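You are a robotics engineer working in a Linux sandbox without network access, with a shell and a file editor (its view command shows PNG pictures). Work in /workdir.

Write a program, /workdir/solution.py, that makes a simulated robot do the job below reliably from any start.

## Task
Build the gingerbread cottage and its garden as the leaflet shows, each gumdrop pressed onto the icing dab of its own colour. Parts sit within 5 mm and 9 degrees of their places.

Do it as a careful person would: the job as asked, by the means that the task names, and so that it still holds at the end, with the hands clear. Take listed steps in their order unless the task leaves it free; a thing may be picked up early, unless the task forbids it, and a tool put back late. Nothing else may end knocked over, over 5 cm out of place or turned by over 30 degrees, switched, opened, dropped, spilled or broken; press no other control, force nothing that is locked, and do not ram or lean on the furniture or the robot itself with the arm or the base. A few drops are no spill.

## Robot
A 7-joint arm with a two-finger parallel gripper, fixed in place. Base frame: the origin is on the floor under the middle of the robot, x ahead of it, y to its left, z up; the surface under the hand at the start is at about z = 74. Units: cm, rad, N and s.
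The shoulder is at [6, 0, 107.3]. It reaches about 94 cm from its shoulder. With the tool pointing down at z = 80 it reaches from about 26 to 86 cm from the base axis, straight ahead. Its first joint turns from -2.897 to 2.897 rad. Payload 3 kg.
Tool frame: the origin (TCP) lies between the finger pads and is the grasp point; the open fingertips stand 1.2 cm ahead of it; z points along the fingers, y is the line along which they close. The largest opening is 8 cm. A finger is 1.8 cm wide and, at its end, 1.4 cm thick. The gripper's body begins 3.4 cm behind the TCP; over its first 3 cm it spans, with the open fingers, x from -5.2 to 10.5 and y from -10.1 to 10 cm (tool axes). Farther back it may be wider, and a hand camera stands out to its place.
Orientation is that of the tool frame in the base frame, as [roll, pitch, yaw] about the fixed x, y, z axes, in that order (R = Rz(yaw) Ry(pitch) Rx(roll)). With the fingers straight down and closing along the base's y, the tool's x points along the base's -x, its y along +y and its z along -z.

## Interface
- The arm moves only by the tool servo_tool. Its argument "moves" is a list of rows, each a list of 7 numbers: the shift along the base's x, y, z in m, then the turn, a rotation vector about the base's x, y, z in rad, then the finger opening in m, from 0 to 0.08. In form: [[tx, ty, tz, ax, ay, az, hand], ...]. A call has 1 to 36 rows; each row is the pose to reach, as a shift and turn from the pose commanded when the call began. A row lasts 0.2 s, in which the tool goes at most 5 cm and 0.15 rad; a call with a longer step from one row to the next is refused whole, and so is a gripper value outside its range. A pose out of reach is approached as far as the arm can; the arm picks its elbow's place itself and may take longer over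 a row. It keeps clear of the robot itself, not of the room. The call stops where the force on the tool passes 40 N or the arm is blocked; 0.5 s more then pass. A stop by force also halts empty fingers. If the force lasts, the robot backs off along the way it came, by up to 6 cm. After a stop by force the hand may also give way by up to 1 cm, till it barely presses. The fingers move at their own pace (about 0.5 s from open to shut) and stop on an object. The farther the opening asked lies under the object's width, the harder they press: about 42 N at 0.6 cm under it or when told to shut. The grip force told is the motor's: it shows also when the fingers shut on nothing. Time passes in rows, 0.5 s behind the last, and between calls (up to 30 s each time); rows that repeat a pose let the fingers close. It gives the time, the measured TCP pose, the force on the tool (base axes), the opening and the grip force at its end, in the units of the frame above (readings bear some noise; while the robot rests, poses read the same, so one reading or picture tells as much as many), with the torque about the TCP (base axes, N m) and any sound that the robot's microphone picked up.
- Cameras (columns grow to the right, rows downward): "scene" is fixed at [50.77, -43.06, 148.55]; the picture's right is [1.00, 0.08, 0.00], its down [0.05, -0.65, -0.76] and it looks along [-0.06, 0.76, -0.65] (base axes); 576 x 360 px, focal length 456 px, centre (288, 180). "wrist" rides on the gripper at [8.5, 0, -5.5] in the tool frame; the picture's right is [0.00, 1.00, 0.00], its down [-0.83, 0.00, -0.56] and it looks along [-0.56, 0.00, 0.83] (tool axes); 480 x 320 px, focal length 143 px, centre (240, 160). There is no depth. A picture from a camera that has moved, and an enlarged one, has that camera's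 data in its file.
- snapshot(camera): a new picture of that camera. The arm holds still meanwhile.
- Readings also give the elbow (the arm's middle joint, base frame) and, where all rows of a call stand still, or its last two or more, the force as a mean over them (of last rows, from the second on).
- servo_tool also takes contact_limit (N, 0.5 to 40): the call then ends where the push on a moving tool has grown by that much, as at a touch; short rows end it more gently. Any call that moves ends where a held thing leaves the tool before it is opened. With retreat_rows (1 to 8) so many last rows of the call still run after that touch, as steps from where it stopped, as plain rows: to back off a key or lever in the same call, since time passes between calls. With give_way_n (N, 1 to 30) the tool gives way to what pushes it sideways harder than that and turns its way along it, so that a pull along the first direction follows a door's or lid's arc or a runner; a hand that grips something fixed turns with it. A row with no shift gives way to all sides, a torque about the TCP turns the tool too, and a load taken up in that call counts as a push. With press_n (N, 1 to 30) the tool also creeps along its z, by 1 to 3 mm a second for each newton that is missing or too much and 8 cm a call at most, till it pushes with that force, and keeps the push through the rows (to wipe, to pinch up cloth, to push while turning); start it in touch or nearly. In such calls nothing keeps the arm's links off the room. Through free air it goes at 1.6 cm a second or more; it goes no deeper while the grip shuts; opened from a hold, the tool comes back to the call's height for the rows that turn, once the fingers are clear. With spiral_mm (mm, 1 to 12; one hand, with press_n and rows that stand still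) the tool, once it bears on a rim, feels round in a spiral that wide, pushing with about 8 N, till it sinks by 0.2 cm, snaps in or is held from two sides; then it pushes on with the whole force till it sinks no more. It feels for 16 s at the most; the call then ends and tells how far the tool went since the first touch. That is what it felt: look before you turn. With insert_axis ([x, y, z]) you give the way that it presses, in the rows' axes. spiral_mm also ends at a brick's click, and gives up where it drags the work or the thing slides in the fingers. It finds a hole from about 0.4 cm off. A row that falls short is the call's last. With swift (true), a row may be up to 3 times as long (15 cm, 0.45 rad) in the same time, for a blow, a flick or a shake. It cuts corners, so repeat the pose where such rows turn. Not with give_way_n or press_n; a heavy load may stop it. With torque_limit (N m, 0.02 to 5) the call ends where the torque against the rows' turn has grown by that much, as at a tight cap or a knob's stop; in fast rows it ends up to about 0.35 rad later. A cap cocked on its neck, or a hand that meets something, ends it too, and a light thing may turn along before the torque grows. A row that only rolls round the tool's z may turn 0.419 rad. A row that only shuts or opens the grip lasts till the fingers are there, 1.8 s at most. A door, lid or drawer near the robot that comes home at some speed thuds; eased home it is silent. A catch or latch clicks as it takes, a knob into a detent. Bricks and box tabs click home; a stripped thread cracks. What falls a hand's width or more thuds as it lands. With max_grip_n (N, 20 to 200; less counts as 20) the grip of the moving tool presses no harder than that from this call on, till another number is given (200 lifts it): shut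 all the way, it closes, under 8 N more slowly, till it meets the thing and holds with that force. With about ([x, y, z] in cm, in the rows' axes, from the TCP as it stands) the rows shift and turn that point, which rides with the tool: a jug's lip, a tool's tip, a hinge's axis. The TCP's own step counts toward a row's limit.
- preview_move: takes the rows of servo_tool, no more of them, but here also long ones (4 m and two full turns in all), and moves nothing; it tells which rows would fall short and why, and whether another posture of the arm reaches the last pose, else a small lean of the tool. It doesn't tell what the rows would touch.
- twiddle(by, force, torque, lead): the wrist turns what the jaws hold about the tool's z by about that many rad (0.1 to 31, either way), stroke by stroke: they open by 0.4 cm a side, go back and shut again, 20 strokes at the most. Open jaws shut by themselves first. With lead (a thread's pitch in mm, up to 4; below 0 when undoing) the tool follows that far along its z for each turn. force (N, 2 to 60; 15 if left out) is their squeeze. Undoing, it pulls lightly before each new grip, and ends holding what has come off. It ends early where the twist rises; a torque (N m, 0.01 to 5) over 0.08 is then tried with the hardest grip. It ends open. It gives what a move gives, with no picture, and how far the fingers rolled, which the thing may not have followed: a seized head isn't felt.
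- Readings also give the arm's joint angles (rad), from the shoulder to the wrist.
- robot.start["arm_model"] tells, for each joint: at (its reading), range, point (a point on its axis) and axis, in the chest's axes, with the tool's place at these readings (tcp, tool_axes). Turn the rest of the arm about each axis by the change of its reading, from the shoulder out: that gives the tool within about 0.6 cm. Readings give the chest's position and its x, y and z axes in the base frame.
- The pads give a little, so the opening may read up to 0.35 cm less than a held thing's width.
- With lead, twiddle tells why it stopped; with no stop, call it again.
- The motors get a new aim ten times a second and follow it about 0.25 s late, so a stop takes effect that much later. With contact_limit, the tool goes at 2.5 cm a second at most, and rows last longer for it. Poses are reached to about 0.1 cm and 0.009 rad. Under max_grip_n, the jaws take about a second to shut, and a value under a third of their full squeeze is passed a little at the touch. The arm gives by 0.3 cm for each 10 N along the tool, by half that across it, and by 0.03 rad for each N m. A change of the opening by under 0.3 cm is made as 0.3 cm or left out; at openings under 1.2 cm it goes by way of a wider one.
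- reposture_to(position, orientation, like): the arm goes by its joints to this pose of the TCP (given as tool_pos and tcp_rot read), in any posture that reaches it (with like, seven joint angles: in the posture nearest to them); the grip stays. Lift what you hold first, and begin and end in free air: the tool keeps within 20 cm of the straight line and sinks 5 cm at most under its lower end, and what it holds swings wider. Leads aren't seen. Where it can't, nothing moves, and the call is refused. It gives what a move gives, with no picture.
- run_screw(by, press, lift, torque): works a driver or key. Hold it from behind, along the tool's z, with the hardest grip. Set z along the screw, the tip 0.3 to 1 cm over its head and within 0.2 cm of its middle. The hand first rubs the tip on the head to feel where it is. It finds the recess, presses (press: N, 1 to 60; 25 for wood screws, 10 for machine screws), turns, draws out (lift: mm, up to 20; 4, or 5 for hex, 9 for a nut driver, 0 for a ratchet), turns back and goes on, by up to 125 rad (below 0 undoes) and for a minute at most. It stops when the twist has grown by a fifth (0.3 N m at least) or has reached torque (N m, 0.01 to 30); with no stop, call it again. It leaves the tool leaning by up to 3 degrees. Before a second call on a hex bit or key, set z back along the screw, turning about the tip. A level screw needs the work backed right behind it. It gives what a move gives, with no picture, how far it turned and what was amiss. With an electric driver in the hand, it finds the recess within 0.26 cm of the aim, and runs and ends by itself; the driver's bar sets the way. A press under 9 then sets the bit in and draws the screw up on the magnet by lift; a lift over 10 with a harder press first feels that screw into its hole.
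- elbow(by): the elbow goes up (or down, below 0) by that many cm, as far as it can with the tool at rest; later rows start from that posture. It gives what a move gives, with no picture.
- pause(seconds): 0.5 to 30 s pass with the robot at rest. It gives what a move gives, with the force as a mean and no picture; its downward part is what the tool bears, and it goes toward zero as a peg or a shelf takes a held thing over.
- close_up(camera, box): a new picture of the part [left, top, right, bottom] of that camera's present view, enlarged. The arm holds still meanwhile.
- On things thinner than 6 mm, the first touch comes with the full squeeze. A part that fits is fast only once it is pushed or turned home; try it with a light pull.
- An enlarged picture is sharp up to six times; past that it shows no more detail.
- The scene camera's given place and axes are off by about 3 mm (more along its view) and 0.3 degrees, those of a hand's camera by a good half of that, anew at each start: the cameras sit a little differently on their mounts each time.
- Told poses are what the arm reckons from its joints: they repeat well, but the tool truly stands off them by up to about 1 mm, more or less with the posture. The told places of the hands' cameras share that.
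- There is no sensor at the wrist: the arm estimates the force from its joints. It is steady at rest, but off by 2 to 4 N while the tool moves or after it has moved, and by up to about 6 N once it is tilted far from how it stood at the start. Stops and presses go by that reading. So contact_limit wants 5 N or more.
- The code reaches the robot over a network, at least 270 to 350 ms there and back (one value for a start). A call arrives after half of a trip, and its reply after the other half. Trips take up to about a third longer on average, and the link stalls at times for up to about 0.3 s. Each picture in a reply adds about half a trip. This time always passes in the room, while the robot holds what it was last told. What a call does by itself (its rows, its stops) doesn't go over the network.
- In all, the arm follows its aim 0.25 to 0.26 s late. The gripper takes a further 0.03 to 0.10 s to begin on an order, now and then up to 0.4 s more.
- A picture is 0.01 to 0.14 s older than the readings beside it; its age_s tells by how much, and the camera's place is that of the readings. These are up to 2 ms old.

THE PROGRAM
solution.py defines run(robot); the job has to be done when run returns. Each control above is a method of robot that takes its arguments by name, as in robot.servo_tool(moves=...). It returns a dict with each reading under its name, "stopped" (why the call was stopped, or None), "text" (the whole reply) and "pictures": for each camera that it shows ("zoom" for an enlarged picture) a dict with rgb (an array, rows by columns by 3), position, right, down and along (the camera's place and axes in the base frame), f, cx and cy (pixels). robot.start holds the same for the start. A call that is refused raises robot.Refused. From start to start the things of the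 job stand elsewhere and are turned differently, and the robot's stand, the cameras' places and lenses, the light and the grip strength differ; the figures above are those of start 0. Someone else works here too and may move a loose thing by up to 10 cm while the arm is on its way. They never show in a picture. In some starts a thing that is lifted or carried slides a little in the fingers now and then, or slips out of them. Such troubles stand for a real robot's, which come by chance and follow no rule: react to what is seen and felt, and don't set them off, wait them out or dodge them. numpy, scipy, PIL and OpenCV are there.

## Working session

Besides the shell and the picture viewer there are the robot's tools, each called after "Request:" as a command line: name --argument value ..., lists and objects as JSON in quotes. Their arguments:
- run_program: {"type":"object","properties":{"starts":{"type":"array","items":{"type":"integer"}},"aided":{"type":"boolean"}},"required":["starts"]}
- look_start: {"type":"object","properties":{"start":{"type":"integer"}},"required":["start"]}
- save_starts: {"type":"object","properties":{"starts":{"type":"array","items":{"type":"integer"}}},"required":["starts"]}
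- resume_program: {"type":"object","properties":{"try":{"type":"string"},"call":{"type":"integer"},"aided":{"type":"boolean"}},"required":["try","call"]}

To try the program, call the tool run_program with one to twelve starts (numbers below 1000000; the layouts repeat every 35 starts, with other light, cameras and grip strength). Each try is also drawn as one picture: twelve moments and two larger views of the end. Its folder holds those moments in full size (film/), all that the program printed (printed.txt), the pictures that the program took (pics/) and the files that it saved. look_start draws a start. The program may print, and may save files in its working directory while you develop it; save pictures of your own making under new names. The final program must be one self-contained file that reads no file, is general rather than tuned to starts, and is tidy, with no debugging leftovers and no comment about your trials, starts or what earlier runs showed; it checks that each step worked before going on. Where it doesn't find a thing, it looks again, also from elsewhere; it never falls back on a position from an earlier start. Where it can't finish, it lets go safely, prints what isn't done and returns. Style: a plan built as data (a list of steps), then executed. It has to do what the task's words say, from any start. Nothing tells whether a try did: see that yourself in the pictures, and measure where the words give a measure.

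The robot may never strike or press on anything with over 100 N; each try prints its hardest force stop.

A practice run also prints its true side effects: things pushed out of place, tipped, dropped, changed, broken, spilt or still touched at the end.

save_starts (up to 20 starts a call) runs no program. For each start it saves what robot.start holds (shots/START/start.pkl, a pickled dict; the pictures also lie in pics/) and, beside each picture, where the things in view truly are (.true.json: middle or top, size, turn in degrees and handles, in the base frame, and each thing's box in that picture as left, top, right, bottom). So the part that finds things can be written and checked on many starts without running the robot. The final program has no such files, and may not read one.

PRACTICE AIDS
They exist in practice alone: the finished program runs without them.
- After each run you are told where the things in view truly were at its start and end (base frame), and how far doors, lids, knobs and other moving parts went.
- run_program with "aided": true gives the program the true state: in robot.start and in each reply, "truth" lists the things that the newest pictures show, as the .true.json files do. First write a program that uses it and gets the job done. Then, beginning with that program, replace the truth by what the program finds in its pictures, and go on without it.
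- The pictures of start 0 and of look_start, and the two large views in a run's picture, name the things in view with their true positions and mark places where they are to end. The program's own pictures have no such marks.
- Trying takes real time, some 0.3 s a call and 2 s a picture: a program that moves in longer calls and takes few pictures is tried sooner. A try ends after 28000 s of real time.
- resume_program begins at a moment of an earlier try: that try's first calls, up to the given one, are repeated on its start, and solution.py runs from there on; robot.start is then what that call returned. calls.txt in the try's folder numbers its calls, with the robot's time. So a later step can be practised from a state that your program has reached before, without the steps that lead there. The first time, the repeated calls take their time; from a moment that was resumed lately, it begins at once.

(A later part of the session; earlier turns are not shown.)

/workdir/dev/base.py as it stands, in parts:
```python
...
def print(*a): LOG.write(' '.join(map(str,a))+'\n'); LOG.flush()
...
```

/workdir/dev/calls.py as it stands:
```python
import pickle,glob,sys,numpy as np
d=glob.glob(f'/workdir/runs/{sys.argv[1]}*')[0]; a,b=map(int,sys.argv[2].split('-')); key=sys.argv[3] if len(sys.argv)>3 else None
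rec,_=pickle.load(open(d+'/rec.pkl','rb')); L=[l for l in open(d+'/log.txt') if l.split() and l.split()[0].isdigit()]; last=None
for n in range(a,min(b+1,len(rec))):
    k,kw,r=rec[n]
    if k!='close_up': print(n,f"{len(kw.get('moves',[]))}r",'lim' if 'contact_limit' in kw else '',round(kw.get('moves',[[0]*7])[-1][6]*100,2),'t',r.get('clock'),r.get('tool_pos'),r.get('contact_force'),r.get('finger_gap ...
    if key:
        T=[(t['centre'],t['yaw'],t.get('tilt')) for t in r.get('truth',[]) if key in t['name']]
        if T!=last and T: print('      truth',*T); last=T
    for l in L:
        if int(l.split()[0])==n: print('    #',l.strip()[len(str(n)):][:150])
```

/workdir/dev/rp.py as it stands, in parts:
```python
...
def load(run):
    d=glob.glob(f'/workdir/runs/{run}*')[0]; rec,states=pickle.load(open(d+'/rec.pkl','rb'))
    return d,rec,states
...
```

Request:
run_program --starts '[192,193,194,195,196,197,198,199,200,201,202,203]' --aided true

```text
start 192: the program ran to its end; ended at 607 s after 296 calls; force stops 0; side effects: gb fence0 broken; picture: runs/162_start192/film.png
truly, at the start (base frame, cm): iced cake board middle [48.1, 44.4, 75.1], turned -43.0 degrees; gingerbread side wall middle [33.3, 65.2, 78.2], turned 21.0 degrees; doorway gable middle [30.6, 72.2, 79.7], turned 21.0 degrees; gingerbread roof panel middle [22.6, 52.9, 75.0], turned 57.0 degrees; gingerbread fence middle [66.3, 35.5, 76.9], turned 45.0 degrees; gingerbread side wall middle [34.7, 61.6, 78.2], turned 21.0 degrees; window gable middle [32.0, 68.7, 79.7], turned 21.0 degrees; gingerbread roof panel middle [9.2, 71.0, 75.0], turned -91.0 degrees; gingerbread fence middle [68.9, 33.0, 76.9], turned 45.0 degrees; forked tree half middle [76.5,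 25.3, 78.8], turned 45.0 degrees; pointed tree half middle [74.0, 27.9, 79.1], turned 45.0 degrees; red gingerbread door middle [71.4, 30.4, 77.3], turned 45.0 degrees; wafer roll middle [75.9, 9.5, 74.7], turned -79.0 degrees; red gumdrop middle [43.4, 24.7, 75.0], turned -80.0 degrees; yellow gumdrop middle [68.8, 47.1, 75.0], turned -6.0 degrees; green gumdrop middle [56.7, 9.2, 75.0], turned -125.0 degrees
truly, at the end (base frame, cm): iced cake board middle [48.1, 44.4, 75.1], turned -43.0 degrees; gingerbread side wall middle [50.3, 47.1, 78.4], turned 47.0 degrees; doorway gable middle [44.0, 46.4, 80.9], turned 137.0 degrees; gingerbread roof panel middle [50.2, 47.2, 83.9], turned 137.0 degrees; gingerbread fence middle [148.9, -1873.8, -5997.9], turned 45.0 degrees; gingerbread side wall middle [44.2, 52.9, 78.4], turned 47.0 degrees; gingerbread roof panel middle [44.2, 52.7, 83.9], turned 137.0 degrees; gingerbread fence middle [34.4, 44.2, 77.1], turned 137.0 degrees; forked tree half middle [58.5, 42.3, 79.0], turned 137.0 degrees; pointed tree half middle [58.5, 42.2, 80.3], turned 47.0 degrees; red gingerbread door middle [41.4, 46.1, 77.5], turned -133.0 degrees; wafer roll middle [47.1, 49.8, 86.6], turned 137.0 degrees; red gumdrop middle [43.4, 24.7, 75.0], turned -80.0 degrees; yellow gumdrop middle [68.8, 47.1, 75.0], turned -6.0 degrees; green gumdrop middle [56.7, 9.2, 75.0], turned -125.0 degrees; purple gumdrop middle [73.6, 38.4, 75.0], turned -65.0 degrees
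Stopped because something broke. Not done: fence, red gumdrop, yellow gumdrop, green gumdrop, purple gumdrop.

start 193: the program ran to its end; ended at 880 s after 431 calls; force stops 0; side effects: none; picture: runs/162_start193/film.png
truly, at the start (base frame, cm): iced cake board middle [51.9, 50.2, 75.1], turned -44.0 degrees; gingerbread side wall middle [32.8, 71.2, 78.2], turned 33.0 degrees; doorway gable middle [28.7, 77.6, 79.7], turned 33.0 degrees; gingerbread roof panel middle [17.2, 63.6, 75.0], turned -42.0 degrees; gingerbread fence middle [70.6, 37.8, 76.9], turned 49.0 degrees; gingerbread side wall middle [34.9, 68.0, 78.2], turned 33.0 degrees; window gable middle [30.7, 74.4, 79.7], turned 33.0 degrees; gingerbread roof panel middle [10.6, 77.3, 75.0], turned -4.0 degrees; gingerbread fence middle [73.3, 35.5, 76.9], turned 49.0 degrees; forked tree half middle [81.5, 28.4, 78.8], turned 49.0 degrees; pointed tree half middle [78.8, 30.8, 79.1], turned 49.0 degrees; red gingerbread door middle [76.0, 33.1, 77.3], turned 49.0 degrees; wafer roll middle [78.1, 12.8, 74.7], turned 151.0 degrees; red gumdrop middle [42.9, 35.6, 75.0], turned 127.0 degrees; yellow gumdrop middle [59.5, 18.9, 75.0], turned -75.0 degrees; green gumdrop middle [63.1, 14.6, 75.0], turned 62.0 degrees
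truly, at the end (base frame, cm): iced cake board middle [51.9, 50.4, 75.1], turned -44.0 degrees; gingerbread side wall middle [54.2, 53.1, 78.4], turned 46.0 degrees; doorway gable middle [47.9, 52.6, 80.9], turned -45.0 degrees; gingerbread roof panel middle [48.3, 58.8, 83.9], turned 136.0 degrees; gingerbread fence middle [46.1, 42.7, 77.1], turned 136.0 degrees; gingerbread side wall middle [48.2, 59.0, 78.4], turned 46.0 degrees; window gable middle [54.5, 59.4, 80.9], turned -45.0 degrees; gingerbread roof panel middle [54.0, 53.1, 83.9], turned 136.0 degrees; gingerbread fence middle [38.1, 50.6, 77.1], turned -45.0 degrees; forked tree half middle [62.2, 47.9, 79.0], turned 135.0 degrees; pointed tree half middle [62.2, 47.9, 80.3], turned 45.0 degrees; red gingerbread door middle [45.2, 52.2, 77.5], turned -134.0 degrees; wafer roll middle [51.2, 56.0, 86.6], turned 136.0 degrees; red gumdrop middle [50.1, 44.9, 77.2], turned 162.0 degrees; yellow gumdrop middle [54.8, 43.3, 77.2], turned -105.0 degrees; green gumdrop middle [51.7, 39.4, 77.2], turned -90.0 degrees

start 194: the program ran to its end; ended at 997 s after 441 calls; force stops 0; side effects: none; picture: runs/162_start194/film.png
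truly, at the start (base frame, cm): iced cake board middle [39.3, 48.5, 75.1], turned 136.0 degrees; gingerbread side wall middle [18.9, 66.4, 78.2], turned 63.0 degrees; doorway gable middle [12.2, 69.8, 79.7], turned 63.0 degrees; gingerbread roof panel middle [12.6, 45.1, 75.0], turned -141.0 degrees; gingerbread fence middle [65.1, 39.9, 76.9], turned 17.0 degrees; gingerbread side wall middle [22.3, 64.7, 78.2], turned 63.0 degrees; window gable middle [15.6, 68.1, 79.7], turned 63.0 degrees; gingerbread roof panel middle [-5.7, 71.0, 75.0], turned 92.0 degrees; gingerbread fence middle [66.2, 36.5, 76.9], turned 17.0 degrees; forked tree half middle [69.4, 26.2, 78.8], turned 17.0 degrees; pointed tree half middle [68.3, 29.6, 79.1], turned 17.0 degrees; red gingerbread door middle [67.3, 33.0, 77.3], turned 17.0 degrees; wafer roll middle [37.0, 22.4, 74.7], turned 144.0 degrees; red gumdrop middle [38.0, 13.8, 75.0], turned 7.0 degrees; yellow gumdrop middle [33.1, 33.1, 75.0], turned -24.0 degrees; green gumdrop middle [43.5, 13.2, 75.0], turned 123.0 degrees
truly, at the end (base frame, cm): iced cake board middle [39.4, 48.5, 75.1], turned 136.0 degrees; gingerbread side wall middle [37.1, 45.8, 78.4], turned -134.0 degrees; doorway gable middle [43.5, 46.3, 80.9], turned 136.0 degrees; gingerbread roof panel middle [37.3, 45.7, 83.9], turned 136.0 degrees; gingerbread fence middle [45.1, 56.1, 77.1], turned -44.0 degrees; gingerbread roof panel middle [43.2, 40.2, 83.9], turned 136.0 degrees; gingerbread fence middle [53.2, 48.3, 77.1], turned 136.0 degrees; forked tree half middle [29.1, 50.8, 79.0], turned 136.0 degrees; pointed tree half middle [29.0, 50.8, 80.3], turned 46.0 degrees; wafer roll middle [40.2, 42.9, 86.6], turned -44.0 degrees; red gumdrop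 middle [41.2, 53.9, 77.2], turned 114.0 degrees; yellow gumdrop middle [36.5, 55.5, 77.2], turned -173.0 degrees; green gumdrop middle [39.6, 59.4, 77.2], turned -56.0 degrees; purple gumdrop middle [34.7, 60.3, 77.2], turned 47.0 degrees; wide slotted block middle [17.3, 67.2, 75.0], turned -27.0 degrees; leaflet middle [51.0, 74.4, 87.3], turned -47.0 degrees

start 195: the program ran to its end; ended at 155 s after 70 calls; force stops 0; side effects: none; picture: runs/162_start195/film.png
truly, at the start (base frame, cm): iced cake board middle [51.3, 7.1, 75.1], turned 6.0 degrees; gingerbread side wall middle [61.2, 31.6, 78.2], turned -15.0 degrees; doorway gable middle [63.2, 38.9, 79.7], turned -15.0 degrees; gingerbread roof panel middle [43.2, 33.9, 75.0], turned 60.0 degrees; gingerbread fence middle [61.3, -15.8, 76.9], turned 7.0 degrees; gingerbread side wall middle [60.2, 27.9, 78.2], turned -15.0 degrees; window gable middle [62.2, 35.2, 79.7], turned -15.0 degrees; gingerbread roof panel middle [44.4, 53.5, 75.0], turned -65.0 degrees; gingerbread fence middle [61.7, -19.4, 76.9], turned 7.0 degrees; forked tree half middle [62.9, -30.1, 78.8], turned 7.0 degrees; pointed tree half middle [62.5, -26.5, 79.1], turned 7.0 degrees; red gingerbread door middle [62.1, -23.0, 77.3], turned 7.0 degrees; wafer roll middle [39.0, -15.4, 74.7], turned 160.0 degrees; red gumdrop middle [52.7, -14.0, 75.2], turned -43.0 degrees; yellow gumdrop middle [41.8, -32.2, 75.0], turned 91.0 degrees; green gumdrop middle [53.5, -21.5, 75.5], turned 174.0 degrees
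truly, at the end (base frame, cm): iced cake board middle [51.3, 7.1, 75.1], turned 6.0 degrees; gingerbread side wall middle [61.3, 31.9, 78.2], turned -16.0 degrees; doorway gable middle [63.2, 38.9, 79.7], turned -16.0 degrees; gingerbread roof panel middle [43.2, 33.9, 75.0], turned 60.0 degrees; gingerbread fence middle [61.3, -15.8, 76.9], turned 7.0 degrees; gingerbread side wall middle [60.8, 29.6, 78.5], turned -16.0 degrees; window gable middle [62.2, 35.2, 79.7], turned -16.0 degrees; gingerbread roof panel middle [44.4, 53.5, 75.0], turned -65.0 degrees; gingerbread fence middle [61.7, -19.4, 76.9], turned 7.0 degrees; forked tree half middle [62.9, -30.1, 78.8], turned 7.0 degrees; pointed tree half middle [62.5, -26.5, 79.1], turned 7.0 degrees; red gingerbread door middle [62.1, -23.0, 77.3], turned 7.0 degrees; wafer roll middle [39.0, -15.4, 74.7], turned 160.0 degrees; red gumdrop middle [52.7, -14.0, 75.2], turned -43.0 degrees; yellow gumdrop middle [41.8, -32.2, 75.0], turned 91.0 degrees; green gumdrop middle [53.5, -21.5, 75.5], turned 174.0 degrees
Stopped because the wall isn't where it should be. Not done: wall, wall, window gable, doorway gable, door, roof, roof, wafer, forked tree, pointed tree, fence, fence, red gumdrop, yellow gumdrop, green gumdrop, purple gumdrop.

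start 196: the program ran to its end; ended at 1049 s after 498 calls; force stops 0; side effects: none; picture: runs/162_start196/film.png
truly, at the start (base frame, cm): iced cake board middle [54.6, 42.7, 75.1], turned -49.0 degrees; gingerbread side wall middle [40.7, 66.6, 78.2], turned 37.0 degrees; doorway gable middle [36.1, 72.6, 79.7], turned 37.0 degrees; gingerbread roof panel middle [28.5, 51.8, 75.0], turned -36.0 degrees; gingerbread fence middle [78.2, 33.3, 76.9], turned 33.0 degrees; gingerbread side wall middle [43.0, 63.6, 78.2], turned 37.0 degrees; window gable middle [38.4, 69.6, 79.7], turned 37.0 degrees; gingerbread roof panel middle [9.3, 67.2, 75.0], turned 99.0 degrees; gingerbread fence middle [80.1, 30.3, 76.9], turned 33.0 degrees; forked tree half middle [86.0, 21.2, 78.8], turned 33.0 degrees; pointed tree half middle [84.0, 24.2, 79.1], turned 33.0 degrees; red gingerbread door middle [82.1, 27.3, 77.3], turned 33.0 degrees; wafer roll middle [71.3, 0.2, 74.7], turned 0.0 degrees; red gumdrop middle [67.7, 15.0, 75.3], turned -131.0 degrees; yellow gumdrop middle [41.1, 31.9, 75.0], turned -5.0 degrees; green gumdrop middle [60.1, 19.2, 75.0], turned 58.0 degrees
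truly, at the end (base frame, cm): iced cake board middle [54.6, 42.8, 75.1], turned -49.0 degrees; gingerbread side wall middle [57.0, 45.3, 78.4], turned 41.0 degrees; doorway gable middle [50.6, 45.4, 80.9], turned -49.0 degrees; gingerbread roof panel middle [56.9, 45.4, 83.9], turned -49.0 degrees; gingerbread fence middle [48.2, 35.6, 77.1], turned 131.0 degrees; gingerbread side wall middle [51.5, 51.7, 78.4], turned 41.0 degrees; window gable middle [57.8, 51.6, 80.9], turned -49.0 degrees; gingerbread roof panel middle [51.5, 51.5, 83.9], turned -49.0 degrees; gingerbread fence middle [40.9, 44.1, 77.1], turned -49.0 degrees; forked tree half middle [64.6, 39.6, 79.0], turned 131.0 degrees; pointed tree half middle [64.6, 39.6, 80.3], turned -139.0 degrees; red gingerbread door middle [48.1, 45.2, 77.5], turned 41.0 degrees; wafer roll middle [54.1, 48.4, 86.6], turned 131.0 degrees; red gumdrop middle [52.3, 37.5, 77.2], turned 73.0 degrees; yellow gumdrop middle [56.9, 35.5, 77.2], turned -10.0 degrees; green gumdrop middle [53.4, 31.9, 77.2], turned 160.0 degrees

start 197: the program ran to its end; ended at 933 s after 440 calls; force stops 0; side effects: none; picture: runs/162_start197/film.png
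truly, at the start (base frame, cm): iced cake board middle [48.2, 36.4, 75.1], turned 54.0 degrees; gingerbread side wall middle [35.0, 61.7, 78.2], turned 41.0 degrees; doorway gable middle [30.0, 67.4, 79.7], turned 41.0 degrees; gingerbread roof panel middle [23.7, 44.9, 75.0], turned -71.0 degrees; gingerbread fence middle [68.4, 28.3, 76.9], turned 38.0 degrees; gingerbread side wall middle [37.5, 58.8, 78.2], turned 41.0 degrees; window gable middle [32.5, 64.5, 79.7], turned 41.0 degrees; gingerbread roof panel middle [13.8, 70.3, 75.0], turned -114.0 degrees; gingerbread fence middle [70.6, 25.5, 76.9], turned 38.0 degrees; forked tree half middle [77.3, 17.0, 78.8], turned 38.0 degrees; pointed tree half middle [75.1, 19.8, 79.1], turned 38.0 degrees; red gingerbread door middle [72.8, 22.6, 77.3], turned 38.0 degrees; wafer roll middle [62.8, 1.0, 74.7], turned 66.0 degrees; red gumdrop middle [79.3, 8.1, 75.0], turned 76.0 degrees; yellow gumdrop middle [64.1, 13.4, 75.5], turned 104.0 degrees; green gumdrop middle [58.2, 12.1, 75.2], turned -70.0 degrees
truly, at the end (base frame, cm): iced cake board middle [48.2, 36.4, 75.1], turned 54.0 degrees; gingerbread side wall middle [45.2, 38.2, 78.4], turned 144.0 degrees; doorway gable middle [46.6, 32.0, 80.9], turned -126.0 degrees; gingerbread roof panel middle [45.2, 38.0, 83.9], turned 55.0 degrees; gingerbread fence middle [56.6, 31.8, 77.1], turned -126.0 degrees; window gable middle [38.9, 37.6, 80.9], turned 54.0 degrees; gingerbread roof panel middle [40.5, 31.5, 83.9], turned -125.0 degrees; gingerbread fence middle [50.0, 22.7, 77.1], turned 54.0 degrees; forked tree half middle [49.0, 46.9, 79.0], turned -126.0 degrees; pointed tree half middle [49.1, 46.9, 80.3], turned 144.0 degrees; red gingerbread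 door middle [47.4, 29.5, 77.5], turned 144.0 degrees; wafer roll middle [42.7, 34.9, 86.6], turned -125.0 degrees; red gumdrop middle [53.9, 35.4, 77.2], turned -135.0 degrees; yellow gumdrop middle [54.8, 40.3, 77.2], turned 128.0 degrees; green gumdrop middle [59.1, 37.8, 77.2], turned -31.0 degrees; purple gumdrop middle [59.2, 42.7, 77.2], turned 96.0 degrees

start 198: the program ran to its end; ended at 880 s after 429 calls; force stops 0; side effects: none; picture: runs/162_start198/film.png
truly, at the start (base frame, cm): iced cake board middle [48.7, 44.5, 75.1], turned -48.0 degrees; gingerbread side wall middle [35.7, 67.6, 78.2], turned 23.0 degrees; doorway gable middle [32.8, 74.6, 79.7], turned 23.0 degrees; gingerbread roof panel middle [22.5, 55.3, 75.0], turned 21.0 degrees; gingerbread fence middle [74.7, 39.4, 76.9], turned 26.0 degrees; gingerbread side wall middle [37.2, 64.1, 78.2], turned 23.0 degrees; window gable middle [34.3, 71.1, 79.7], turned 23.0 degrees; gingerbread roof panel middle [16.1, 82.7, 75.0], turned -71.0 degrees; gingerbread fence middle [76.3, 36.2, 76.9], turned 26.0 degrees; forked tree half middle [81.1, 26.5, 78.8], turned 26.0 degrees; pointed tree half middle [79.5, 29.7, 79.1], turned 26.0 degrees; red gingerbread door middle [77.9, 33.0, 77.3], turned 26.0 degrees; wafer roll middle [41.4, 25.8, 74.7], turned -130.0 degrees; red gumdrop middle [55.2, 24.1, 75.0], turned 162.0 degrees; yellow gumdrop middle [28.2, 40.3, 75.0], turned -168.0 degrees; green gumdrop middle [57.8, 15.7, 75.0], turned 34.0 degrees
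truly, at the end (base frame, cm): iced cake board middle [48.8, 44.6, 75.1], turned -48.0 degrees; gingerbread side wall middle [51.1, 47.2, 78.4], turned 42.0 degrees; doorway gable middle [44.7, 47.1, 80.9], turned -48.0 degrees; gingerbread roof panel middle [51.1, 47.3, 83.9], turned 132.0 degrees; gingerbread fence middle [42.6, 37.3, 77.1], turned 132.0 degrees; gingerbread side wall middle [45.5, 53.4, 78.4], turned 42.0 degrees; window gable middle [51.9, 53.5, 80.9], turned 132.0 degrees; gingerbread roof panel middle [45.6, 53.3, 83.9], turned -48.0 degrees; gingerbread fence middle [35.0, 45.6, 77.1], turned -48.0 degrees; forked tree half middle [58.9, 41.7, 79.0], turned 132.0 degrees; pointed tree half middle [58.9, 41.6, 80.3], turned 42.0 degrees; red gingerbread door middle [42.2, 46.9, 77.5], turned 42.0 degrees; wafer roll middle [48.3, 50.3, 86.6], turned -48.0 degrees; red gumdrop middle [46.6, 39.3, 77.2], turned -163.0 degrees; yellow gumdrop middle [51.2, 37.4, 77.2], turned -84.0 degrees; green gumdrop middle [47.9, 33.7, 77.2], turned -119.0 degrees

start 199: the program ran to its end; ended at 1001 s after 491 calls; force stops 0; side effects: none; picture: runs/162_start199/film.png
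truly, at the start (base frame, cm): iced cake board middle [38.0, 57.0, 75.1], turned 55.0 degrees; gingerbread side wall middle [23.3, 74.1, 78.2], turned 45.0 degrees; doorway gable middle [17.9, 79.4, 79.7], turned 45.0 degrees; gingerbread roof panel middle [10.0, 61.2, 75.0], turned 126.0 degrees; gingerbread fence middle [60.7, 40.5, 76.9], turned 55.0 degrees; gingerbread side wall middle [26.0, 71.4, 78.2], turned 45.0 degrees; window gable middle [20.6, 76.8, 79.7], turned 45.0 degrees; gingerbread roof panel middle [6.8, 83.7, 75.0], turned 108.0 degrees; gingerbread fence middle [63.7, 38.4, 76.9], turned 55.0 degrees; forked tree half middle [72.5, 32.3, 78.8], turned 55.0 degrees; pointed tree half middle [69.6, 34.3, 79.1], turned 55.0 degrees; red gingerbread door middle [66.6, 36.4, 77.3], turned 55.0 degrees; wafer roll middle [58.4, 45.8, 74.7], turned -47.0 degrees; red gumdrop middle [73.7, 41.5, 75.0], turned -132.0 degrees; yellow gumdrop middle [41.4, 25.1, 75.0], turned -97.0 degrees; green gumdrop middle [42.9, 33.1, 75.0], turned 60.0 degrees
truly, at the end (base frame, cm): iced cake board middle [38.0, 57.1, 75.1], turned 55.0 degrees; doorway gable middle [36.4, 52.7, 80.9], turned -124.0 degrees; gingerbread roof panel middle [34.8, 58.7, 83.9], turned -124.0 degrees; gingerbread fence middle [46.5, 52.7, 77.1], turned -125.0 degrees; gingerbread roof panel middle [30.3, 51.9, 83.9], turned -124.0 degrees; gingerbread fence middle [40.1, 43.4, 77.1], turned 56.0 degrees; forked tree half middle [38.5, 67.7, 79.0], turned -124.0 degrees; pointed tree half middle [38.5, 67.7, 80.3], turned -34.0 degrees; red gingerbread door middle [37.3, 50.1, 77.5], turned 145.0 degrees; wafer roll middle [32.5, 55.3, 86.6], turned 56.0 degrees; red gumdrop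 middle [43.7, 56.2, 77.2], turned 67.0 degrees; yellow gumdrop middle [44.4, 61.1, 77.2], turned 41.0 degrees; green gumdrop middle [48.8, 58.7, 77.2], turned 129.0 degrees; purple gumdrop middle [48.8, 63.7, 77.2], turned -34.0 degrees; blue sweet tile middle [56.4, 29.5, 74.5], turned -45.0 degrees

start 200: the program ran to its end; ended at 913 s after 430 calls; force stops 0; side effects: none; picture: runs/162_start200/film.png
truly, at the start (base frame, cm): iced cake board middle [46.6, 54.2, 75.1], turned -39.0 degrees; gingerbread side wall middle [28.7, 70.6, 78.2], turned 47.0 degrees; doorway gable middle [23.2, 75.9, 79.7], turned 47.0 degrees; gingerbread roof panel middle [15.0, 58.2, 75.0], turned 57.0 degrees; gingerbread fence middle [63.2, 41.2, 76.9], turned 58.0 degrees; gingerbread side wall middle [31.5, 68.0, 78.2], turned 47.0 degrees; window gable middle [26.0, 73.3, 79.7], turned 47.0 degrees; gingerbread roof panel middle [7.0, 73.7, 75.0], turned -53.0 degrees; gingerbread fence middle [66.3, 39.3, 76.9], turned 58.0 degrees; forked tree half middle [75.5, 33.6, 78.8], turned 58.0 degrees; pointed tree half middle [72.4, 35.5, 79.1], turned 58.0 degrees; red gingerbread door middle [69.4, 37.4, 77.3], turned 58.0 degrees; wafer roll middle [63.5, 9.3, 74.7], turned -89.0 degrees; red gumdrop middle [37.4, 34.5, 75.0], turned -15.0 degrees; yellow gumdrop middle [29.6, 37.8, 75.0], turned -78.0 degrees; green gumdrop middle [55.6, 35.0, 75.5], turned 47.0 degrees
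truly, at the end (base frame, cm): iced cake board middle [46.6, 54.2, 75.1], turned -39.0 degrees; gingerbread side wall middle [48.6, 57.1, 78.4], turned 51.0 degrees; doorway gable middle [42.3, 56.0, 80.9], turned -39.0 degrees; gingerbread roof panel middle [48.5, 57.2, 83.9], turned 141.0 degrees; gingerbread fence middle [41.6, 46.1, 77.1], turned 141.0 degrees; gingerbread side wall middle [42.0, 62.4, 78.4], turned 51.0 degrees; window gable middle [48.3, 63.4, 80.9], turned 141.0 degrees; gingerbread roof panel middle [42.1, 62.2, 83.9], turned -39.0 degrees; gingerbread fence middle [32.9, 53.0, 77.1], turned 141.0 degrees; forked tree half middle [57.1, 52.8, 79.0], turned 141.0 degrees; pointed tree half middle [57.0, 52.8, 80.3], turned 51.0 degrees; red gingerbread door middle [39.8, 55.4, 77.5], turned -129.0 degrees; wafer roll middle [45.4, 59.8, 86.6], turned 141.0 degrees; red gumdrop middle [45.3, 48.6, 77.2], turned -123.0 degrees; yellow gumdrop middle [50.2, 47.5, 77.2], turned 168.0 degrees; green gumdrop middle [47.5, 43.3, 77.2], turned -156.0 degrees

start 201: the program ran to its end; ended at 247 s after 116 calls; force stops 0; side effects: gb gable0 broken; picture: runs/162_start201/film.png
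truly, at the start (base frame, cm): iced cake board middle [46.8, 31.6, 75.1], turned 46.0 degrees; gingerbread side wall middle [33.9, 53.1, 78.2], turned 54.0 degrees; doorway gable middle [27.7, 57.5, 79.7], turned 54.0 degrees; gingerbread roof panel middle [20.4, 40.4, 75.0], turned 82.0 degrees; gingerbread fence middle [64.0, 24.8, 76.9], turned 46.0 degrees; gingerbread side wall middle [37.0, 50.9, 78.2], turned 54.0 degrees; window gable middle [30.8, 55.3, 79.7], turned 54.0 degrees; gingerbread roof panel middle [19.3, 66.7, 75.0], turned 9.0 degrees; gingerbread fence middle [66.6, 22.3, 76.9], turned 46.0 degrees; forked tree half middle [74.4, 14.8, 78.8], turned 46.0 degrees; pointed tree half middle [71.8, 17.3, 79.1], turned 46.0 degrees; red gingerbread door middle [69.2, 19.8, 77.3], turned 46.0 degrees; wafer roll middle [52.7, 2.3, 74.7], turned 110.0 degrees; red gumdrop middle [63.8, 12.9, 75.5], turned 71.0 degrees; yellow gumdrop middle [59.7, 15.9, 75.5], turned 91.0 degrees; green gumdrop middle [78.9, 9.2, 75.0], turned 172.0 degrees
truly, at the end (base frame, cm): iced cake board middle [46.8, 31.6, 75.1], turned 46.0 degrees; gingerbread side wall middle [44.1, 33.8, 78.5], turned 136.0 degrees; doorway gable middle [290.3, -1746.5, -5995.1], turned 55.0 degrees; gingerbread roof panel middle [20.4, 40.4, 75.0], turned 82.0 degrees; gingerbread fence middle [64.0, 24.8, 76.9], turned 46.0 degrees; gingerbread side wall middle [38.3, 27.7, 78.5], turned -44.0 degrees; window gable middle [37.8, 34.1, 80.9], turned 46.0 degrees; gingerbread roof panel middle [19.3, 66.7, 75.0], turned 9.0 degrees; gingerbread fence middle [66.6, 22.3, 76.9], turned 46.0 degrees; forked tree half middle [74.4, 14.8, 78.8], turned 46.0 degrees; pointed tree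 half middle [71.8, 17.3, 79.1], turned 46.0 degrees; red gingerbread door middle [69.2, 19.8, 77.3], turned 46.0 degrees; wafer roll middle [52.7, 2.3, 74.7], turned 110.0 degrees; red gumdrop middle [63.8, 12.9, 75.5], turned 71.0 degrees; yellow gumdrop middle [59.7, 15.9, 75.5], turned 91.0 degrees; green gumdrop middle [78.9, 9.2, 75.0], turned 172.0 degrees
Stopped because something broke. Not done: doorway gable, door, roof, roof, wafer, forked tree, pointed tree, fence, fence, red gumdrop, yellow gumdrop, green gumdrop, purple gumdrop.

start 202: the program ran to its end; ended at 970 s after 443 calls; force stops 0; side effects: none; picture: runs/162_start202/film.png
truly, at the start (base frame, cm): iced cake board middle [45.8, 38.3, 75.1], turned -136.0 degrees; gingerbread side wall middle [31.0, 57.3, 78.2], turned 19.0 degrees; doorway gable middle [28.5, 64.5, 79.7], turned 19.0 degrees; gingerbread roof panel middle [20.5, 41.7, 75.0], turned 45.0 degrees; gingerbread fence middle [61.7, 31.1, 76.9], turned 42.0 degrees; gingerbread side wall middle [32.3, 53.7, 78.2], turned 19.0 degrees; window gable middle [29.8, 60.9, 79.7], turned 19.0 degrees; gingerbread roof panel middle [4.7, 50.5, 75.0], turned 55.0 degrees; gingerbread fence middle [64.1, 28.5, 76.9], turned 42.0 degrees; forked tree half middle [71.4, 20.4, 78.8], turned 42.0 degrees; pointed tree half middle [69.0, 23.1, 79.1], turned 42.0 degrees; red gingerbread door middle [66.5, 25.8, 77.3], turned 42.0 degrees; wafer roll middle [65.3, 9.0, 75.2], turned 135.0 degrees; red gumdrop middle [53.2, 9.8, 75.0], turned -15.0 degrees; yellow gumdrop middle [45.3, 8.4, 75.0], turned -62.0 degrees; green gumdrop middle [82.2, 15.9, 75.0], turned 156.0 degrees
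truly, at the end (base frame, cm): iced cake board middle [45.8, 38.3, 75.1], turned -136.0 degrees; gingerbread side wall middle [48.5, 36.0, 78.4], turned 134.0 degrees; doorway gable middle [48.2, 42.5, 80.9], turned 44.0 degrees; gingerbread roof panel middle [48.6, 36.2, 83.9], turned 44.0 degrees; gingerbread fence middle [38.3, 44.3, 77.1], turned -136.0 degrees; gingerbread roof panel middle [54.4, 41.8, 83.9], turned -136.0 degrees; gingerbread fence middle [46.4, 52.1, 77.1], turned -136.0 degrees; forked tree half middle [43.2, 28.2, 79.0], turned -136.0 degrees; pointed tree half middle [43.3, 28.2, 80.3], turned 134.0 degrees; red gingerbread door middle [47.9, 45.0, 77.5], turned 134.0 degrees; wafer roll middle [51.5, 39.0, 86.6], turned 44.0 degrees; red gumdrop middle [40.4, 40.4, 77.2], turned -77.0 degrees; yellow gumdrop middle [38.7, 35.7, 77.2], turned -94.0 degrees; green gumdrop middle [34.9, 38.9, 77.2], turned -145.0 degrees; purple gumdrop middle [33.9, 34.0, 77.2], turned -70.0 degrees; wide slotted block middle [30.3, 59.2, 75.0], turned -71.0 degrees

start 203: the program ran to its end; ended at 997 s after 459 calls; force stops 0; side effects: none; picture: runs/162_start203/film.png
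truly, at the start (base frame, cm): iced cake board middle [54.3, 40.3, 75.1], turned -128.0 degrees; gingerbread side wall middle [44.6, 70.4, 78.2], turned 64.0 degrees; doorway gable middle [37.8, 73.7, 79.7], turned 64.0 degrees; gingerbread roof panel middle [32.1, 56.5, 75.0], turned 43.0 degrees; gingerbread fence middle [75.2, 34.3, 76.9], turned 80.0 degrees; gingerbread side wall middle [48.0, 68.7, 78.2], turned 64.0 degrees; window gable middle [41.2, 72.0, 79.7], turned 64.0 degrees; gingerbread roof panel middle [17.3, 68.6, 75.0], turned -42.0 degrees; gingerbread fence middle [78.8, 33.6, 76.9], turned 80.0 degrees; forked tree half middle [89.4, 31.7, 78.8], turned 80.0 degrees; pointed tree half middle [85.8, 32.4, 79.1], turned 80.0 degrees; red gingerbread door middle [82.3, 33.0, 77.3], turned 80.0 degrees; wafer roll middle [75.8, 6.7, 74.7], turned -8.0 degrees; red gumdrop middle [56.8, 16.0, 75.0], turned -138.0 degrees; yellow gumdrop middle [58.9, 19.5, 75.0], turned -62.0 degrees; green gumdrop middle [80.9, 15.1, 75.0], turned 5.0 degrees
truly, at the end (base frame, cm): iced cake board middle [54.3, 40.3, 75.1], turned -128.0 degrees; gingerbread side wall middle [57.3, 38.3, 78.4], turned 142.0 degrees; doorway gable middle [56.1, 44.6, 80.9], turned -128.0 degrees; gingerbread roof panel middle [57.3, 38.5, 83.9], turned 52.0 degrees; gingerbread fence middle [46.1, 45.2, 77.1], turned 51.0 degrees; gingerbread side wall middle [62.5, 44.9, 78.4], turned -38.0 degrees; window gable middle [63.6, 38.7, 80.9], turned -128.0 degrees; gingerbread roof panel middle [62.4, 44.8, 83.9], turned 52.0 degrees; gingerbread fence middle [53.1, 54.1, 77.1], turned -128.0 degrees; forked tree half middle [53.1, 29.9, 79.0], turned 52.0 degrees; pointed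 tree half middle [53.1, 29.9, 80.3], turned -38.0 degrees; red gingerbread door middle [55.5, 47.2, 77.5], turned -38.0 degrees; wafer roll middle [59.8, 41.7, 86.6], turned 52.0 degrees; red gumdrop middle [48.7, 41.6, 77.2], turned 121.0 degrees; yellow gumdrop middle [47.6, 36.7, 77.2], turned -54.0 degrees; green gumdrop middle [43.4, 39.4, 77.2], turned -109.0 degrees
```

```bash
cd /workdir; python3 dev/sum.py 162 | cut -c1-700
```

```text
162_start192: |17 wal es |46 wal es |74 win es |95 doo es |116 doo es |150 roo es |169 roo es |188 waf es(0.26 r0.00) |207 for es |235 poi es |256 fen g0.10es |284 fen <293  heard: crash><295 fingers missed fence> END 296
   PRINTED: Stopped because something broke. Not done: fence, red gumdrop, yellow gumdrop, green gumdrop, purple gumdrop.
162_start193: |17 wal es |45 wal es |73 win es |94 doo es |115 doo es |149 roo es |170 roo ~0.6~0.6es |192 waf es |211 for es |239 poi es |260 fen es |288 fen es |318 red es! |345 yel es! |372 gre es! |401 pur es! END 431
162_start194: |19 wal es |48 wal es |78 win es |101 doo es |122 doo es |155 roo es |175 roo es |196 waf es |217 for es |247 poi es |268 fen es |297 fen es |326 red es! |354 yel es! |381 gre es! |411 pur es! END 441
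162_start195: |17 wal <30 STOP  the held thing left the tool; t><30 something has slipped out of fingers><41 wall isn't where it should be><48 wall isn't where it should be><55 wall isn't where it should be><62 wall isn't where it should be><69 wall isn't where it should be> END 70
   PRINTED: Stopped because the wall isn't where it should be. Not done: wall, wall, window gable, doorway gable, door, roof, roof, wafer, forked tree, pointed tree, fence, fence, red gumdrop, yellow gumdrop, green gumdrop, purple gumdrop.
162_start196: |17 wal es |45 wal es |73 win es |94 doo es |115 doo es.27<144 door doesn't go into its place>es |187 roo es |208 roo es |227 waf ~0.6e~0.6e~0.6es |253 for es |282 poi es |304 fen es |332 fen es |361 red es(1.06 r0.01)<381 red gumdrop doesn't sit in its place>es! |411 yel es! |438 gre es! |468 pur es! END 498
162_start197: |19 wal es |48 wal es |78 win es |102 doo es |124 doo es |153 roo es |174 roo es |196 waf es |216 for es |245 poi es |266 fen es |296 fen es |325 red es! |353 yel es! |380 gre es! |409 pur es! END 440
162_start198: |17 wal es |46 wal es |74 win es |95 doo es |116 doo es |148 roo es |169 roo es |188 waf es |208 for es |237 poi es |259 fen es |289 fen Ges |318 red es! |345 yel es! |373 gre es! |402 pur es! END 429
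162_start199: |19 wal es.15 |48 wal g0.15es |78 win es |99 doo es |121 doo g0.16es |153 roo ~0.7~0.7es |172 roo es |191 waf es |211 for <223 STOP  the held thing left the tool; t><223 something has slipped out of fingers>es |257 poi es |278 fen es.21<305 fence doesn't go into its place>g0.17es |343 fen es |374 red es! |403 yel es! |431 gre es! |459 pur es! END 491
162_start200: |19 wal es |47 wal es |75 win es |96 doo es |117 doo es |149 roo es |168 roo es |187 waf <192 wafer has been moved>es |212 for es |240 poi es |261 fen es |289 fen es |319 red es! |347 yel es! |374 gre es! |402 pur es! END 430
162_start201: |19 wal es |49 wal es |79 win es |101 doo <111  heard: crash><113 fingers missed doorway gable> END 116
   PRINTED: Stopped because something broke. Not done: doorway gable, door, roof, roof, wafer, forked tree, pointed tree, fence, fence, red gumdrop, yellow gumdrop, green gumdrop, purple gumdrop.
162_start202: |19 wal es |48 wal es |80 win es |101 doo es |122 doo es |150 roo es |169 roo ~0.2~0.2es |190 waf es |211 for es |240 poi es |261 fen <272 fence can't be reached>es |302 fen es |334 red es! |361 yel es! |387 gre ~0.2~0.3es! |416 pur es! END 443
162_start203: |19 wal es |52 wal es |82 win es |105 doo es |127 doo es |159 roo es |178 roo es |197 waf es |216 for <228 forked tree can't be reached>es |257 poi ~0.3~0.4es |280 fen es |309 fen <321 fence can't be reached>es |350 red es! |378 yel ~0.2~0.2es! |404 gre es! |432 pur es! END 459
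```

```bash
cd /workdir && python3 dev/calls.py 162_start192 285-294 fence | cut -c1-150; python3 dev/calls.py 162_start201 102-112 doorway | cut -c1-150;  python3 dev/calls.py 162_start195 22-33 wall | cut -c1-150; python3 - <<'EOF'
import pickle
for d,n in (('162_start192',293),('162_start201',111)):
    rec,_=pickle.load(open(f'/workdir/runs/{d}/rec.pkl','rb'))
    print(d,[(k,r['finger_gap'],r['finger_force'],round(r['clock']-p['clock'],1)) for k,((_,kw,r),(_,_,p)) in enumerate(zip(rec[1:],rec),1) if 'moves' in kw and len(kw['moves'])==1 and kw['moves'][0][6]==0.0049])
EOF
```

```text
285 16r  1.5 t 582.1 [68.74, 36.2, 97.03] [-0.3, -0.1, 0.3] 1.49 0.0
      truth ([66.3, 35.5, 76.9], 45.0, 0) ([34.4, 44.2, 77.1], 137.0, 0)
    #  spot small rack 0.711 [0.0 0.0 -0.007]
    #  refit small rack 0.964 [0.017 -0.039 0.007] [-0.0 0.0 0.017]
    #  choose fence 1.834 [-2.289 0.0 3.287] 0.296 0.955
287 1r  0.0 t 589.4 [68.73, 36.21, 97.04] [-0.3, 0.0, 0.4] 0.0 31.8
288 1r  1.5 t 590.4 [68.73, 36.21, 97.04] [-0.3, -0.1, 0.5] 1.49 0.1
289 20r  1.5 t 595.4 [67.98, 37.13, 81.6] [-0.2, 1.1, 0.8] 1.49 0.0
    #  refit fence 1.0 [0.001 -0.074 0.0] [-0.003 0.0 0.0]
291 2r  1.5 t 597.2 [67.96, 37.14, 80.14] [0.7, 0.9, 0.0] 1.49 0.1
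292 5r lim 1.5 t 599.0 [67.99, 37.19, 78.08] [1.0, 1.0, 1.0] 1.49 0.1
293 1r  0.49 t 600.2 [67.99, 37.18, 78.08] [1.0, 0.9, 1.1] 0.59 40.4
      truth ([148.9, -1873.8, -5997.9], 45.0, 0) ([34.4, 44.2, 77.1], 137.0, 0)
    #  SOUND heard: crash
    #  gripped 0.59 40.4
294 1r  1.5 t 601.5 [67.99, 37.19, 78.08] [1.0, 0.9, 1.0] 1.52 0.0
102 11r  1.5 t 216.5 [38.18, 51.45, 96.15] [0.1, 0.7, 0.2] 1.5 0.1
      truth ([27.6, 57.6, 79.7], 55.0, 0)
    #  spot big rack 0.833 [0.0 0.0 0.0]
    #  refit big rack 0.87 [0.009 -0.026 -0.002] [-0.0 -0.0 0.009]
    #  choose doorway gable 0.0 [0.0 -0.0 9.0] -0.0 1.0
104 1r  0.0 t 218.3 [38.17, 51.44, 96.15] [0.1, 0.8, 0.2] 0.0 31.3
105 1r  1.5 t 219.5 [38.17, 51.44, 96.15] [0.1, 0.9, 0.3] 1.5 0.0
106 34r  1.5 t 227.2 [31.79, 55.52, 91.86] [2.1, 1.4, 0.4] 1.5 0.1
107 20r  1.5 t 232.1 [27.75, 57.55, 87.33] [1.5, 0.9, 1.8] 1.5 0.1
    #  refit doorway gable 0.938 [-0.078 -0.124 0.004] [-0.011 0.001 0.006]
109 2r  1.5 t 233.9 [27.74, 57.56, 85.78] [2.0, 1.1, 1.7] 1.5 0.0
110 5r lim 1.5 t 235.7 [27.9, 57.45, 83.77] [-0.3, 0.0, -0.1] 1.5 0.0
111 1r  0.49 t 237.2 [27.87, 57.47, 83.78] [0.0, 0.8, 0.7] 0.63 39.1
      truth ([290.3, -1746.5, -5995.1], 55.0, 1)
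    #  SOUND heard: crash
    #  gripped 0.63 39.1
112 1r  1.5 t 238.4 [27.88, 57.47, 83.78] [-0.1, 0.8, 0.9] 1.53 0.1
22 36r  1.5 t 58.8 [62.11, 27.88, 90.39] [-1.0, -1.0, 1.4] 1.51 0.1
      truth ([61.2, 31.6, 78.2], -15.0, 0) ([60.2, 27.9, 78.2], -15.0, 0)
23 22r  1.5 t 64.0 [60.23, 27.91, 84.92] [-0.5, -1.4, 1.5] 1.51 0.0
    #  refit wall 0.969 [-0.007 0.086 0.009] [-0.002 -0.001 0.001]
25 2r  1.5 t 65.8 [60.28, 27.87, 83.3] [-0.9, -0.4, 0.9] 1.51 0.1
26 5r lim 1.5 t 67.6 [60.25, 27.83, 81.39] [-0.7, -1.0, 1.2] 1.51 0.0
27 1r  0.49 t 68.8 [60.26, 27.83, 81.4] [-0.5, -0.9, 1.3] 0.61 8.2
      truth ([61.2, 31.6, 78.2], -15.0, 0) ([60.2, 27.8, 78.3], -15.0, 0)
    #  gripped 0.61 8.2
    #  off [0.042 -0.04 0.031] [0.001 -0.0 0.005]
29 4r  0.49 t 71.0 [60.28, 27.84, 84.93] [-1.3, -1.0, 0.6] 0.61 7.8
      truth ([61.2, 31.6, 78.2], -15.0, 0) ([60.2, 27.8, 81.8], -15.0, 0)
30 29r  0.49 t 73.0 [59.81, 27.16, 92.79] [-1.2, -0.7, 1.8] 0.41 0.1
      truth ([61.3, 31.9, 78.2], -16.0, 7) ([60.8, 29.6, 78.5], -16.0, 36)
    #  STOP stopped in row 7: the held thing left the tool; the commanded pose is now the measured one [-1.2, -0.7, 1.8]
    #  trouble something has slipped out of the fingers
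31 2r  0.49 t 74.3 [59.82, 27.17, 94.82] [-0.3, -0.6, 0.1] 0.41 0.0
32 1r  1.5 t 75.5 [59.82, 27.16, 94.81] [-0.3, -0.6, 0.1] 1.51 0.1
33 4r  1.5 t 77.2 [59.81, 27.1, 98.82] [-0.7, -1.4, 0.1] 1.51 0.1
162_start192 [(27, 0.59, 8.3, 1.3), (55, 0.59, 8.6, 1.2), (83, 0.59, 8.5, 1.2), (104, 0.59, 8.7, 1.2), (125, 0.56, 6.7, 1.3), (216, 0.59, 8.8, 1.3), (244, 0.59, 7.9, 1.2), (265, 0.59, 8.3, 1.2), (293, 0.59, 40.4, 1.2)]
162_start201 [(29, 0.6, 7.6, 1.3), (33, 0.6, 7.2, 1.0), (59, 0.6, 8.5, 1.2), (63, 0.6, 8.3, 1.1), (89, 0.6, 8.3, 1.0), (111, 0.63, 39.1, 1.5)]
```

```bash
cd /workdir && ls -t dev | head -40 | tr '\n' ' '; ls -t /tmp/*.py | head -20 | tr '\n' ' '; for f in $(ls -t dev/x_*.py | sed -n 2,4p); do echo "## $f"; cat $f | cut -c1-200; done
```

```text
stages.py slips2.py x_all.py x_off.py x_jit.py st7.py x_seq.py calls.py slips.py x_frag.py x_weak.py st6.py x_probe.py st5.py x_fence.py st4.py ls.sh h3.py h2.py st3.py h1.py x_stat2.py var.txt st2.py st.py x_stat.py x_scan.py g8.py g7.py ch2.py ch.py sl.py x_touch.py g6.py g5.py tr.py x_miss2.py mkres.py g4.py g3.py /tmp/q.py /tmp/x.py /tmp/e.py /tmp/frag_t.py /tmp/all_src.py /tmp/q6.py /tmp/q5.py /tmp/q4.py /tmp/q3.py /tmp/q2.py /tmp/x_resume.py /tmp/a.py /tmp/e1.py ## dev/x_off.py
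"""x_off.py 'offs*n ...': tuned closures at offsets x,y,d(eeper),w(yaw),r(oll) in tool axes, T landing, P pre-step; until a break"""
import sys
open('/workdir/solution.py','w').write('''
import numpy as np
from scipy.spatial.transform import Rotation as R
def run(robot):
    t=[robot.start['clock']]; M=R.from_euler('xyz',robot.start['tcp_rot']).as_matrix(); cur=[np.zeros(3),np.zeros(3)]
    def call(rows):
        r=robot.servo_tool(moves=[[*((np.array(p,float)-cur[0])/100).tolist(),*(w-cur[1]).tolist(),o/100] for p,w,o in rows])
        cur[:]=np.array(rows[-1][0],float),rows[-1][1]; r['dt']=r['clock']-t[0]; t[0]=r['clock']; return r
    jaws=lambda o: call([(*cur,o)])['finger_gap']
    U=np.array([0,0,1.])
    for item in %r.split():
        offs,n=item.split('*'); out=item+' '
        o=dict(x=0,y=0,d=0,w=0,r=0,T=.4,P=1.0); o.update({s[0]:float(s[1:]) for s in offs.split(',') if s})
        p=M@[o['x'],o['y'],o['d']]; w=M@[o['r'],0,o['w']]; T=o['T']; f=(T-.4)/2; op=1.5+f
        for k in range(int(n)):
            a,b=cur; call([(a,b,1.5),(a,b,1.5),(a+1.7*U,b,1.5),(p+4*U,w,1.5)])
            if f==0: jaws(0); jaws(op); tries=0
            else:
                for tries in range(1,40):
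                    jaws(7.); e=[jaws(op)-op]
                    if abs(e[0])>.03: continue
                    e+=[jaws(x+f)-x-f for x in (1.1,2.0)]
                    if abs(np.mean(e))<.01: break
                jaws(op)
            call([(p+z*U,w,op) for z in (2.5,1.5,1,.5,0,0)])
            g=jaws(o['P']+f); r=call([(p,w,T+.01),(p,w,(T+.6)/2+.01*(f>0)-.01*(f==0))])
            out+=f"{tries}:{g}>{r['finger_gap']}/{r['finger_force']}/{r['dt']:.1f} "
            if 'crash' in r['text']: print(out,'X'); return
        print(out)
'''%sys.argv[1])
## dev/x_jit.py
"""x_jit.py 'proc*n proc*n' [jitter]: closures with a jittered hand until a break. proc = a>b>c,d ; prefix H homes above first"""
import sys
open('/workdir/solution.py','w').write('''
import numpy as np
from scipy.spatial.transform import Rotation
def run(robot):
    t=[robot.start['clock']]; rng=np.random.default_rng(1); at=np.zeros(3); M=Rotation.from_euler('xyz',robot.start['tcp_rot']).as_matrix()
    def call(rows):
        r=robot.servo_tool(moves=[[*(np.array(d,float)/100).tolist(),0,0,0,o/100] for d,o in rows]); r['dt']=r['clock']-t[0]; t[0]=r['clock']; return r
    Z=np.zeros(3)
    for item in %r.split():
        proc,n=item.split('*'); out=proc+' '
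        home=proc[0]=='H'; proc=proc.lstrip('H')
        for k in range(int(n)):
            to=M@(rng.normal(0,1,3)*[1,.2,1]*%f); steps=proc.split('>'); o=float(steps[0])
            if home:
                call([(Z,1.5),(Z,1.5),([0,0,1.7],1.5),([0,0,3.5],1.5)]); call([(Z,0)]); call([(Z,o)]); call([([0,0,-z],o) for z in (1,2,2.5,3,3.5,3.5)])
            call([(Z,o),(Z,o),(to-at,o),(to-at,o)]); at=to
            for s in steps[1:]:
                r=call([(Z,float(x)) for x in s.split(',')])
                if 'crash' in r['text']: break
                if s is not steps[-1]: g=r['finger_gap']
            out+=f"{g if len(steps)>2 else ''}>{r['finger_force']}/{r['dt']:.1f} "
            if 'crash' in r['text']: print(out,'X',s,r['finger_gap']); return
        print(out)
'''%(sys.argv[1],float(sys.argv[2]) if len(sys.argv)>2 else 0))
## dev/x_seq.py
"""x_seq.py 'proc': solution.py that sends the calls a>b>c (rows a,b; zN shift) and prints gap/force/time"""
import sys
open('/workdir/solution.py','w').write('''
def run(robot):
    t=[robot.start['clock']]; out=''; sign=1
    for s in %r.split('>'):
        dz=0; name=s
        if 'z' in s: s,g=s.split('z'); sign*=-1; dz=float(g)*sign
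        v=[float(x) for x in s.split(',')]
        r=robot.servo_tool(moves=[[0,0,dz/100*(k+1)/len(v),0,0,0,o/100] for k,o in enumerate(v)])
        out+=f"{name}:{r['finger_gap']}/{r['finger_force']}/{r['clock']-t[0]:.1f}"+('X ' if 'crash' in r['text'] else ' '); t[0]=r['clock']
    print(out)
'''%sys.argv[1])
```

```bash
cd /workdir && cat > solution.py <<'EOF'
import numpy as np, collections
def run(robot):
    t=[robot.start['clock']]
    def jaws(o):
        r=robot.servo_tool(moves=[[0,0,0,0,0,0,o/100]]); dt=round(r['clock']-t[0],1); t[0]=r['clock']; return r['finger_gap'],r['finger_force'],dt
    jaws(0); jaws(1.5); H=collections.Counter(); H2=collections.Counter(); odd=[]
    for k in range(300):
        a=jaws(.43); b=jaws(1.5); H[a[2]]+=1; H2[b[2]]+=1
        if abs(a[0]-.4)>.025 or a[1]>1 or abs(b[0]-1.5)>.025 or b[1]>1 or a[2]>1.6 or b[2]>1.6:
            odd.append((k,a,b)); jaws(0); jaws(1.5)
    print(sorted(H.items())); print(sorted(H2.items())); print(odd[:25],len(odd))
EOF
```

```text
(no output)
```

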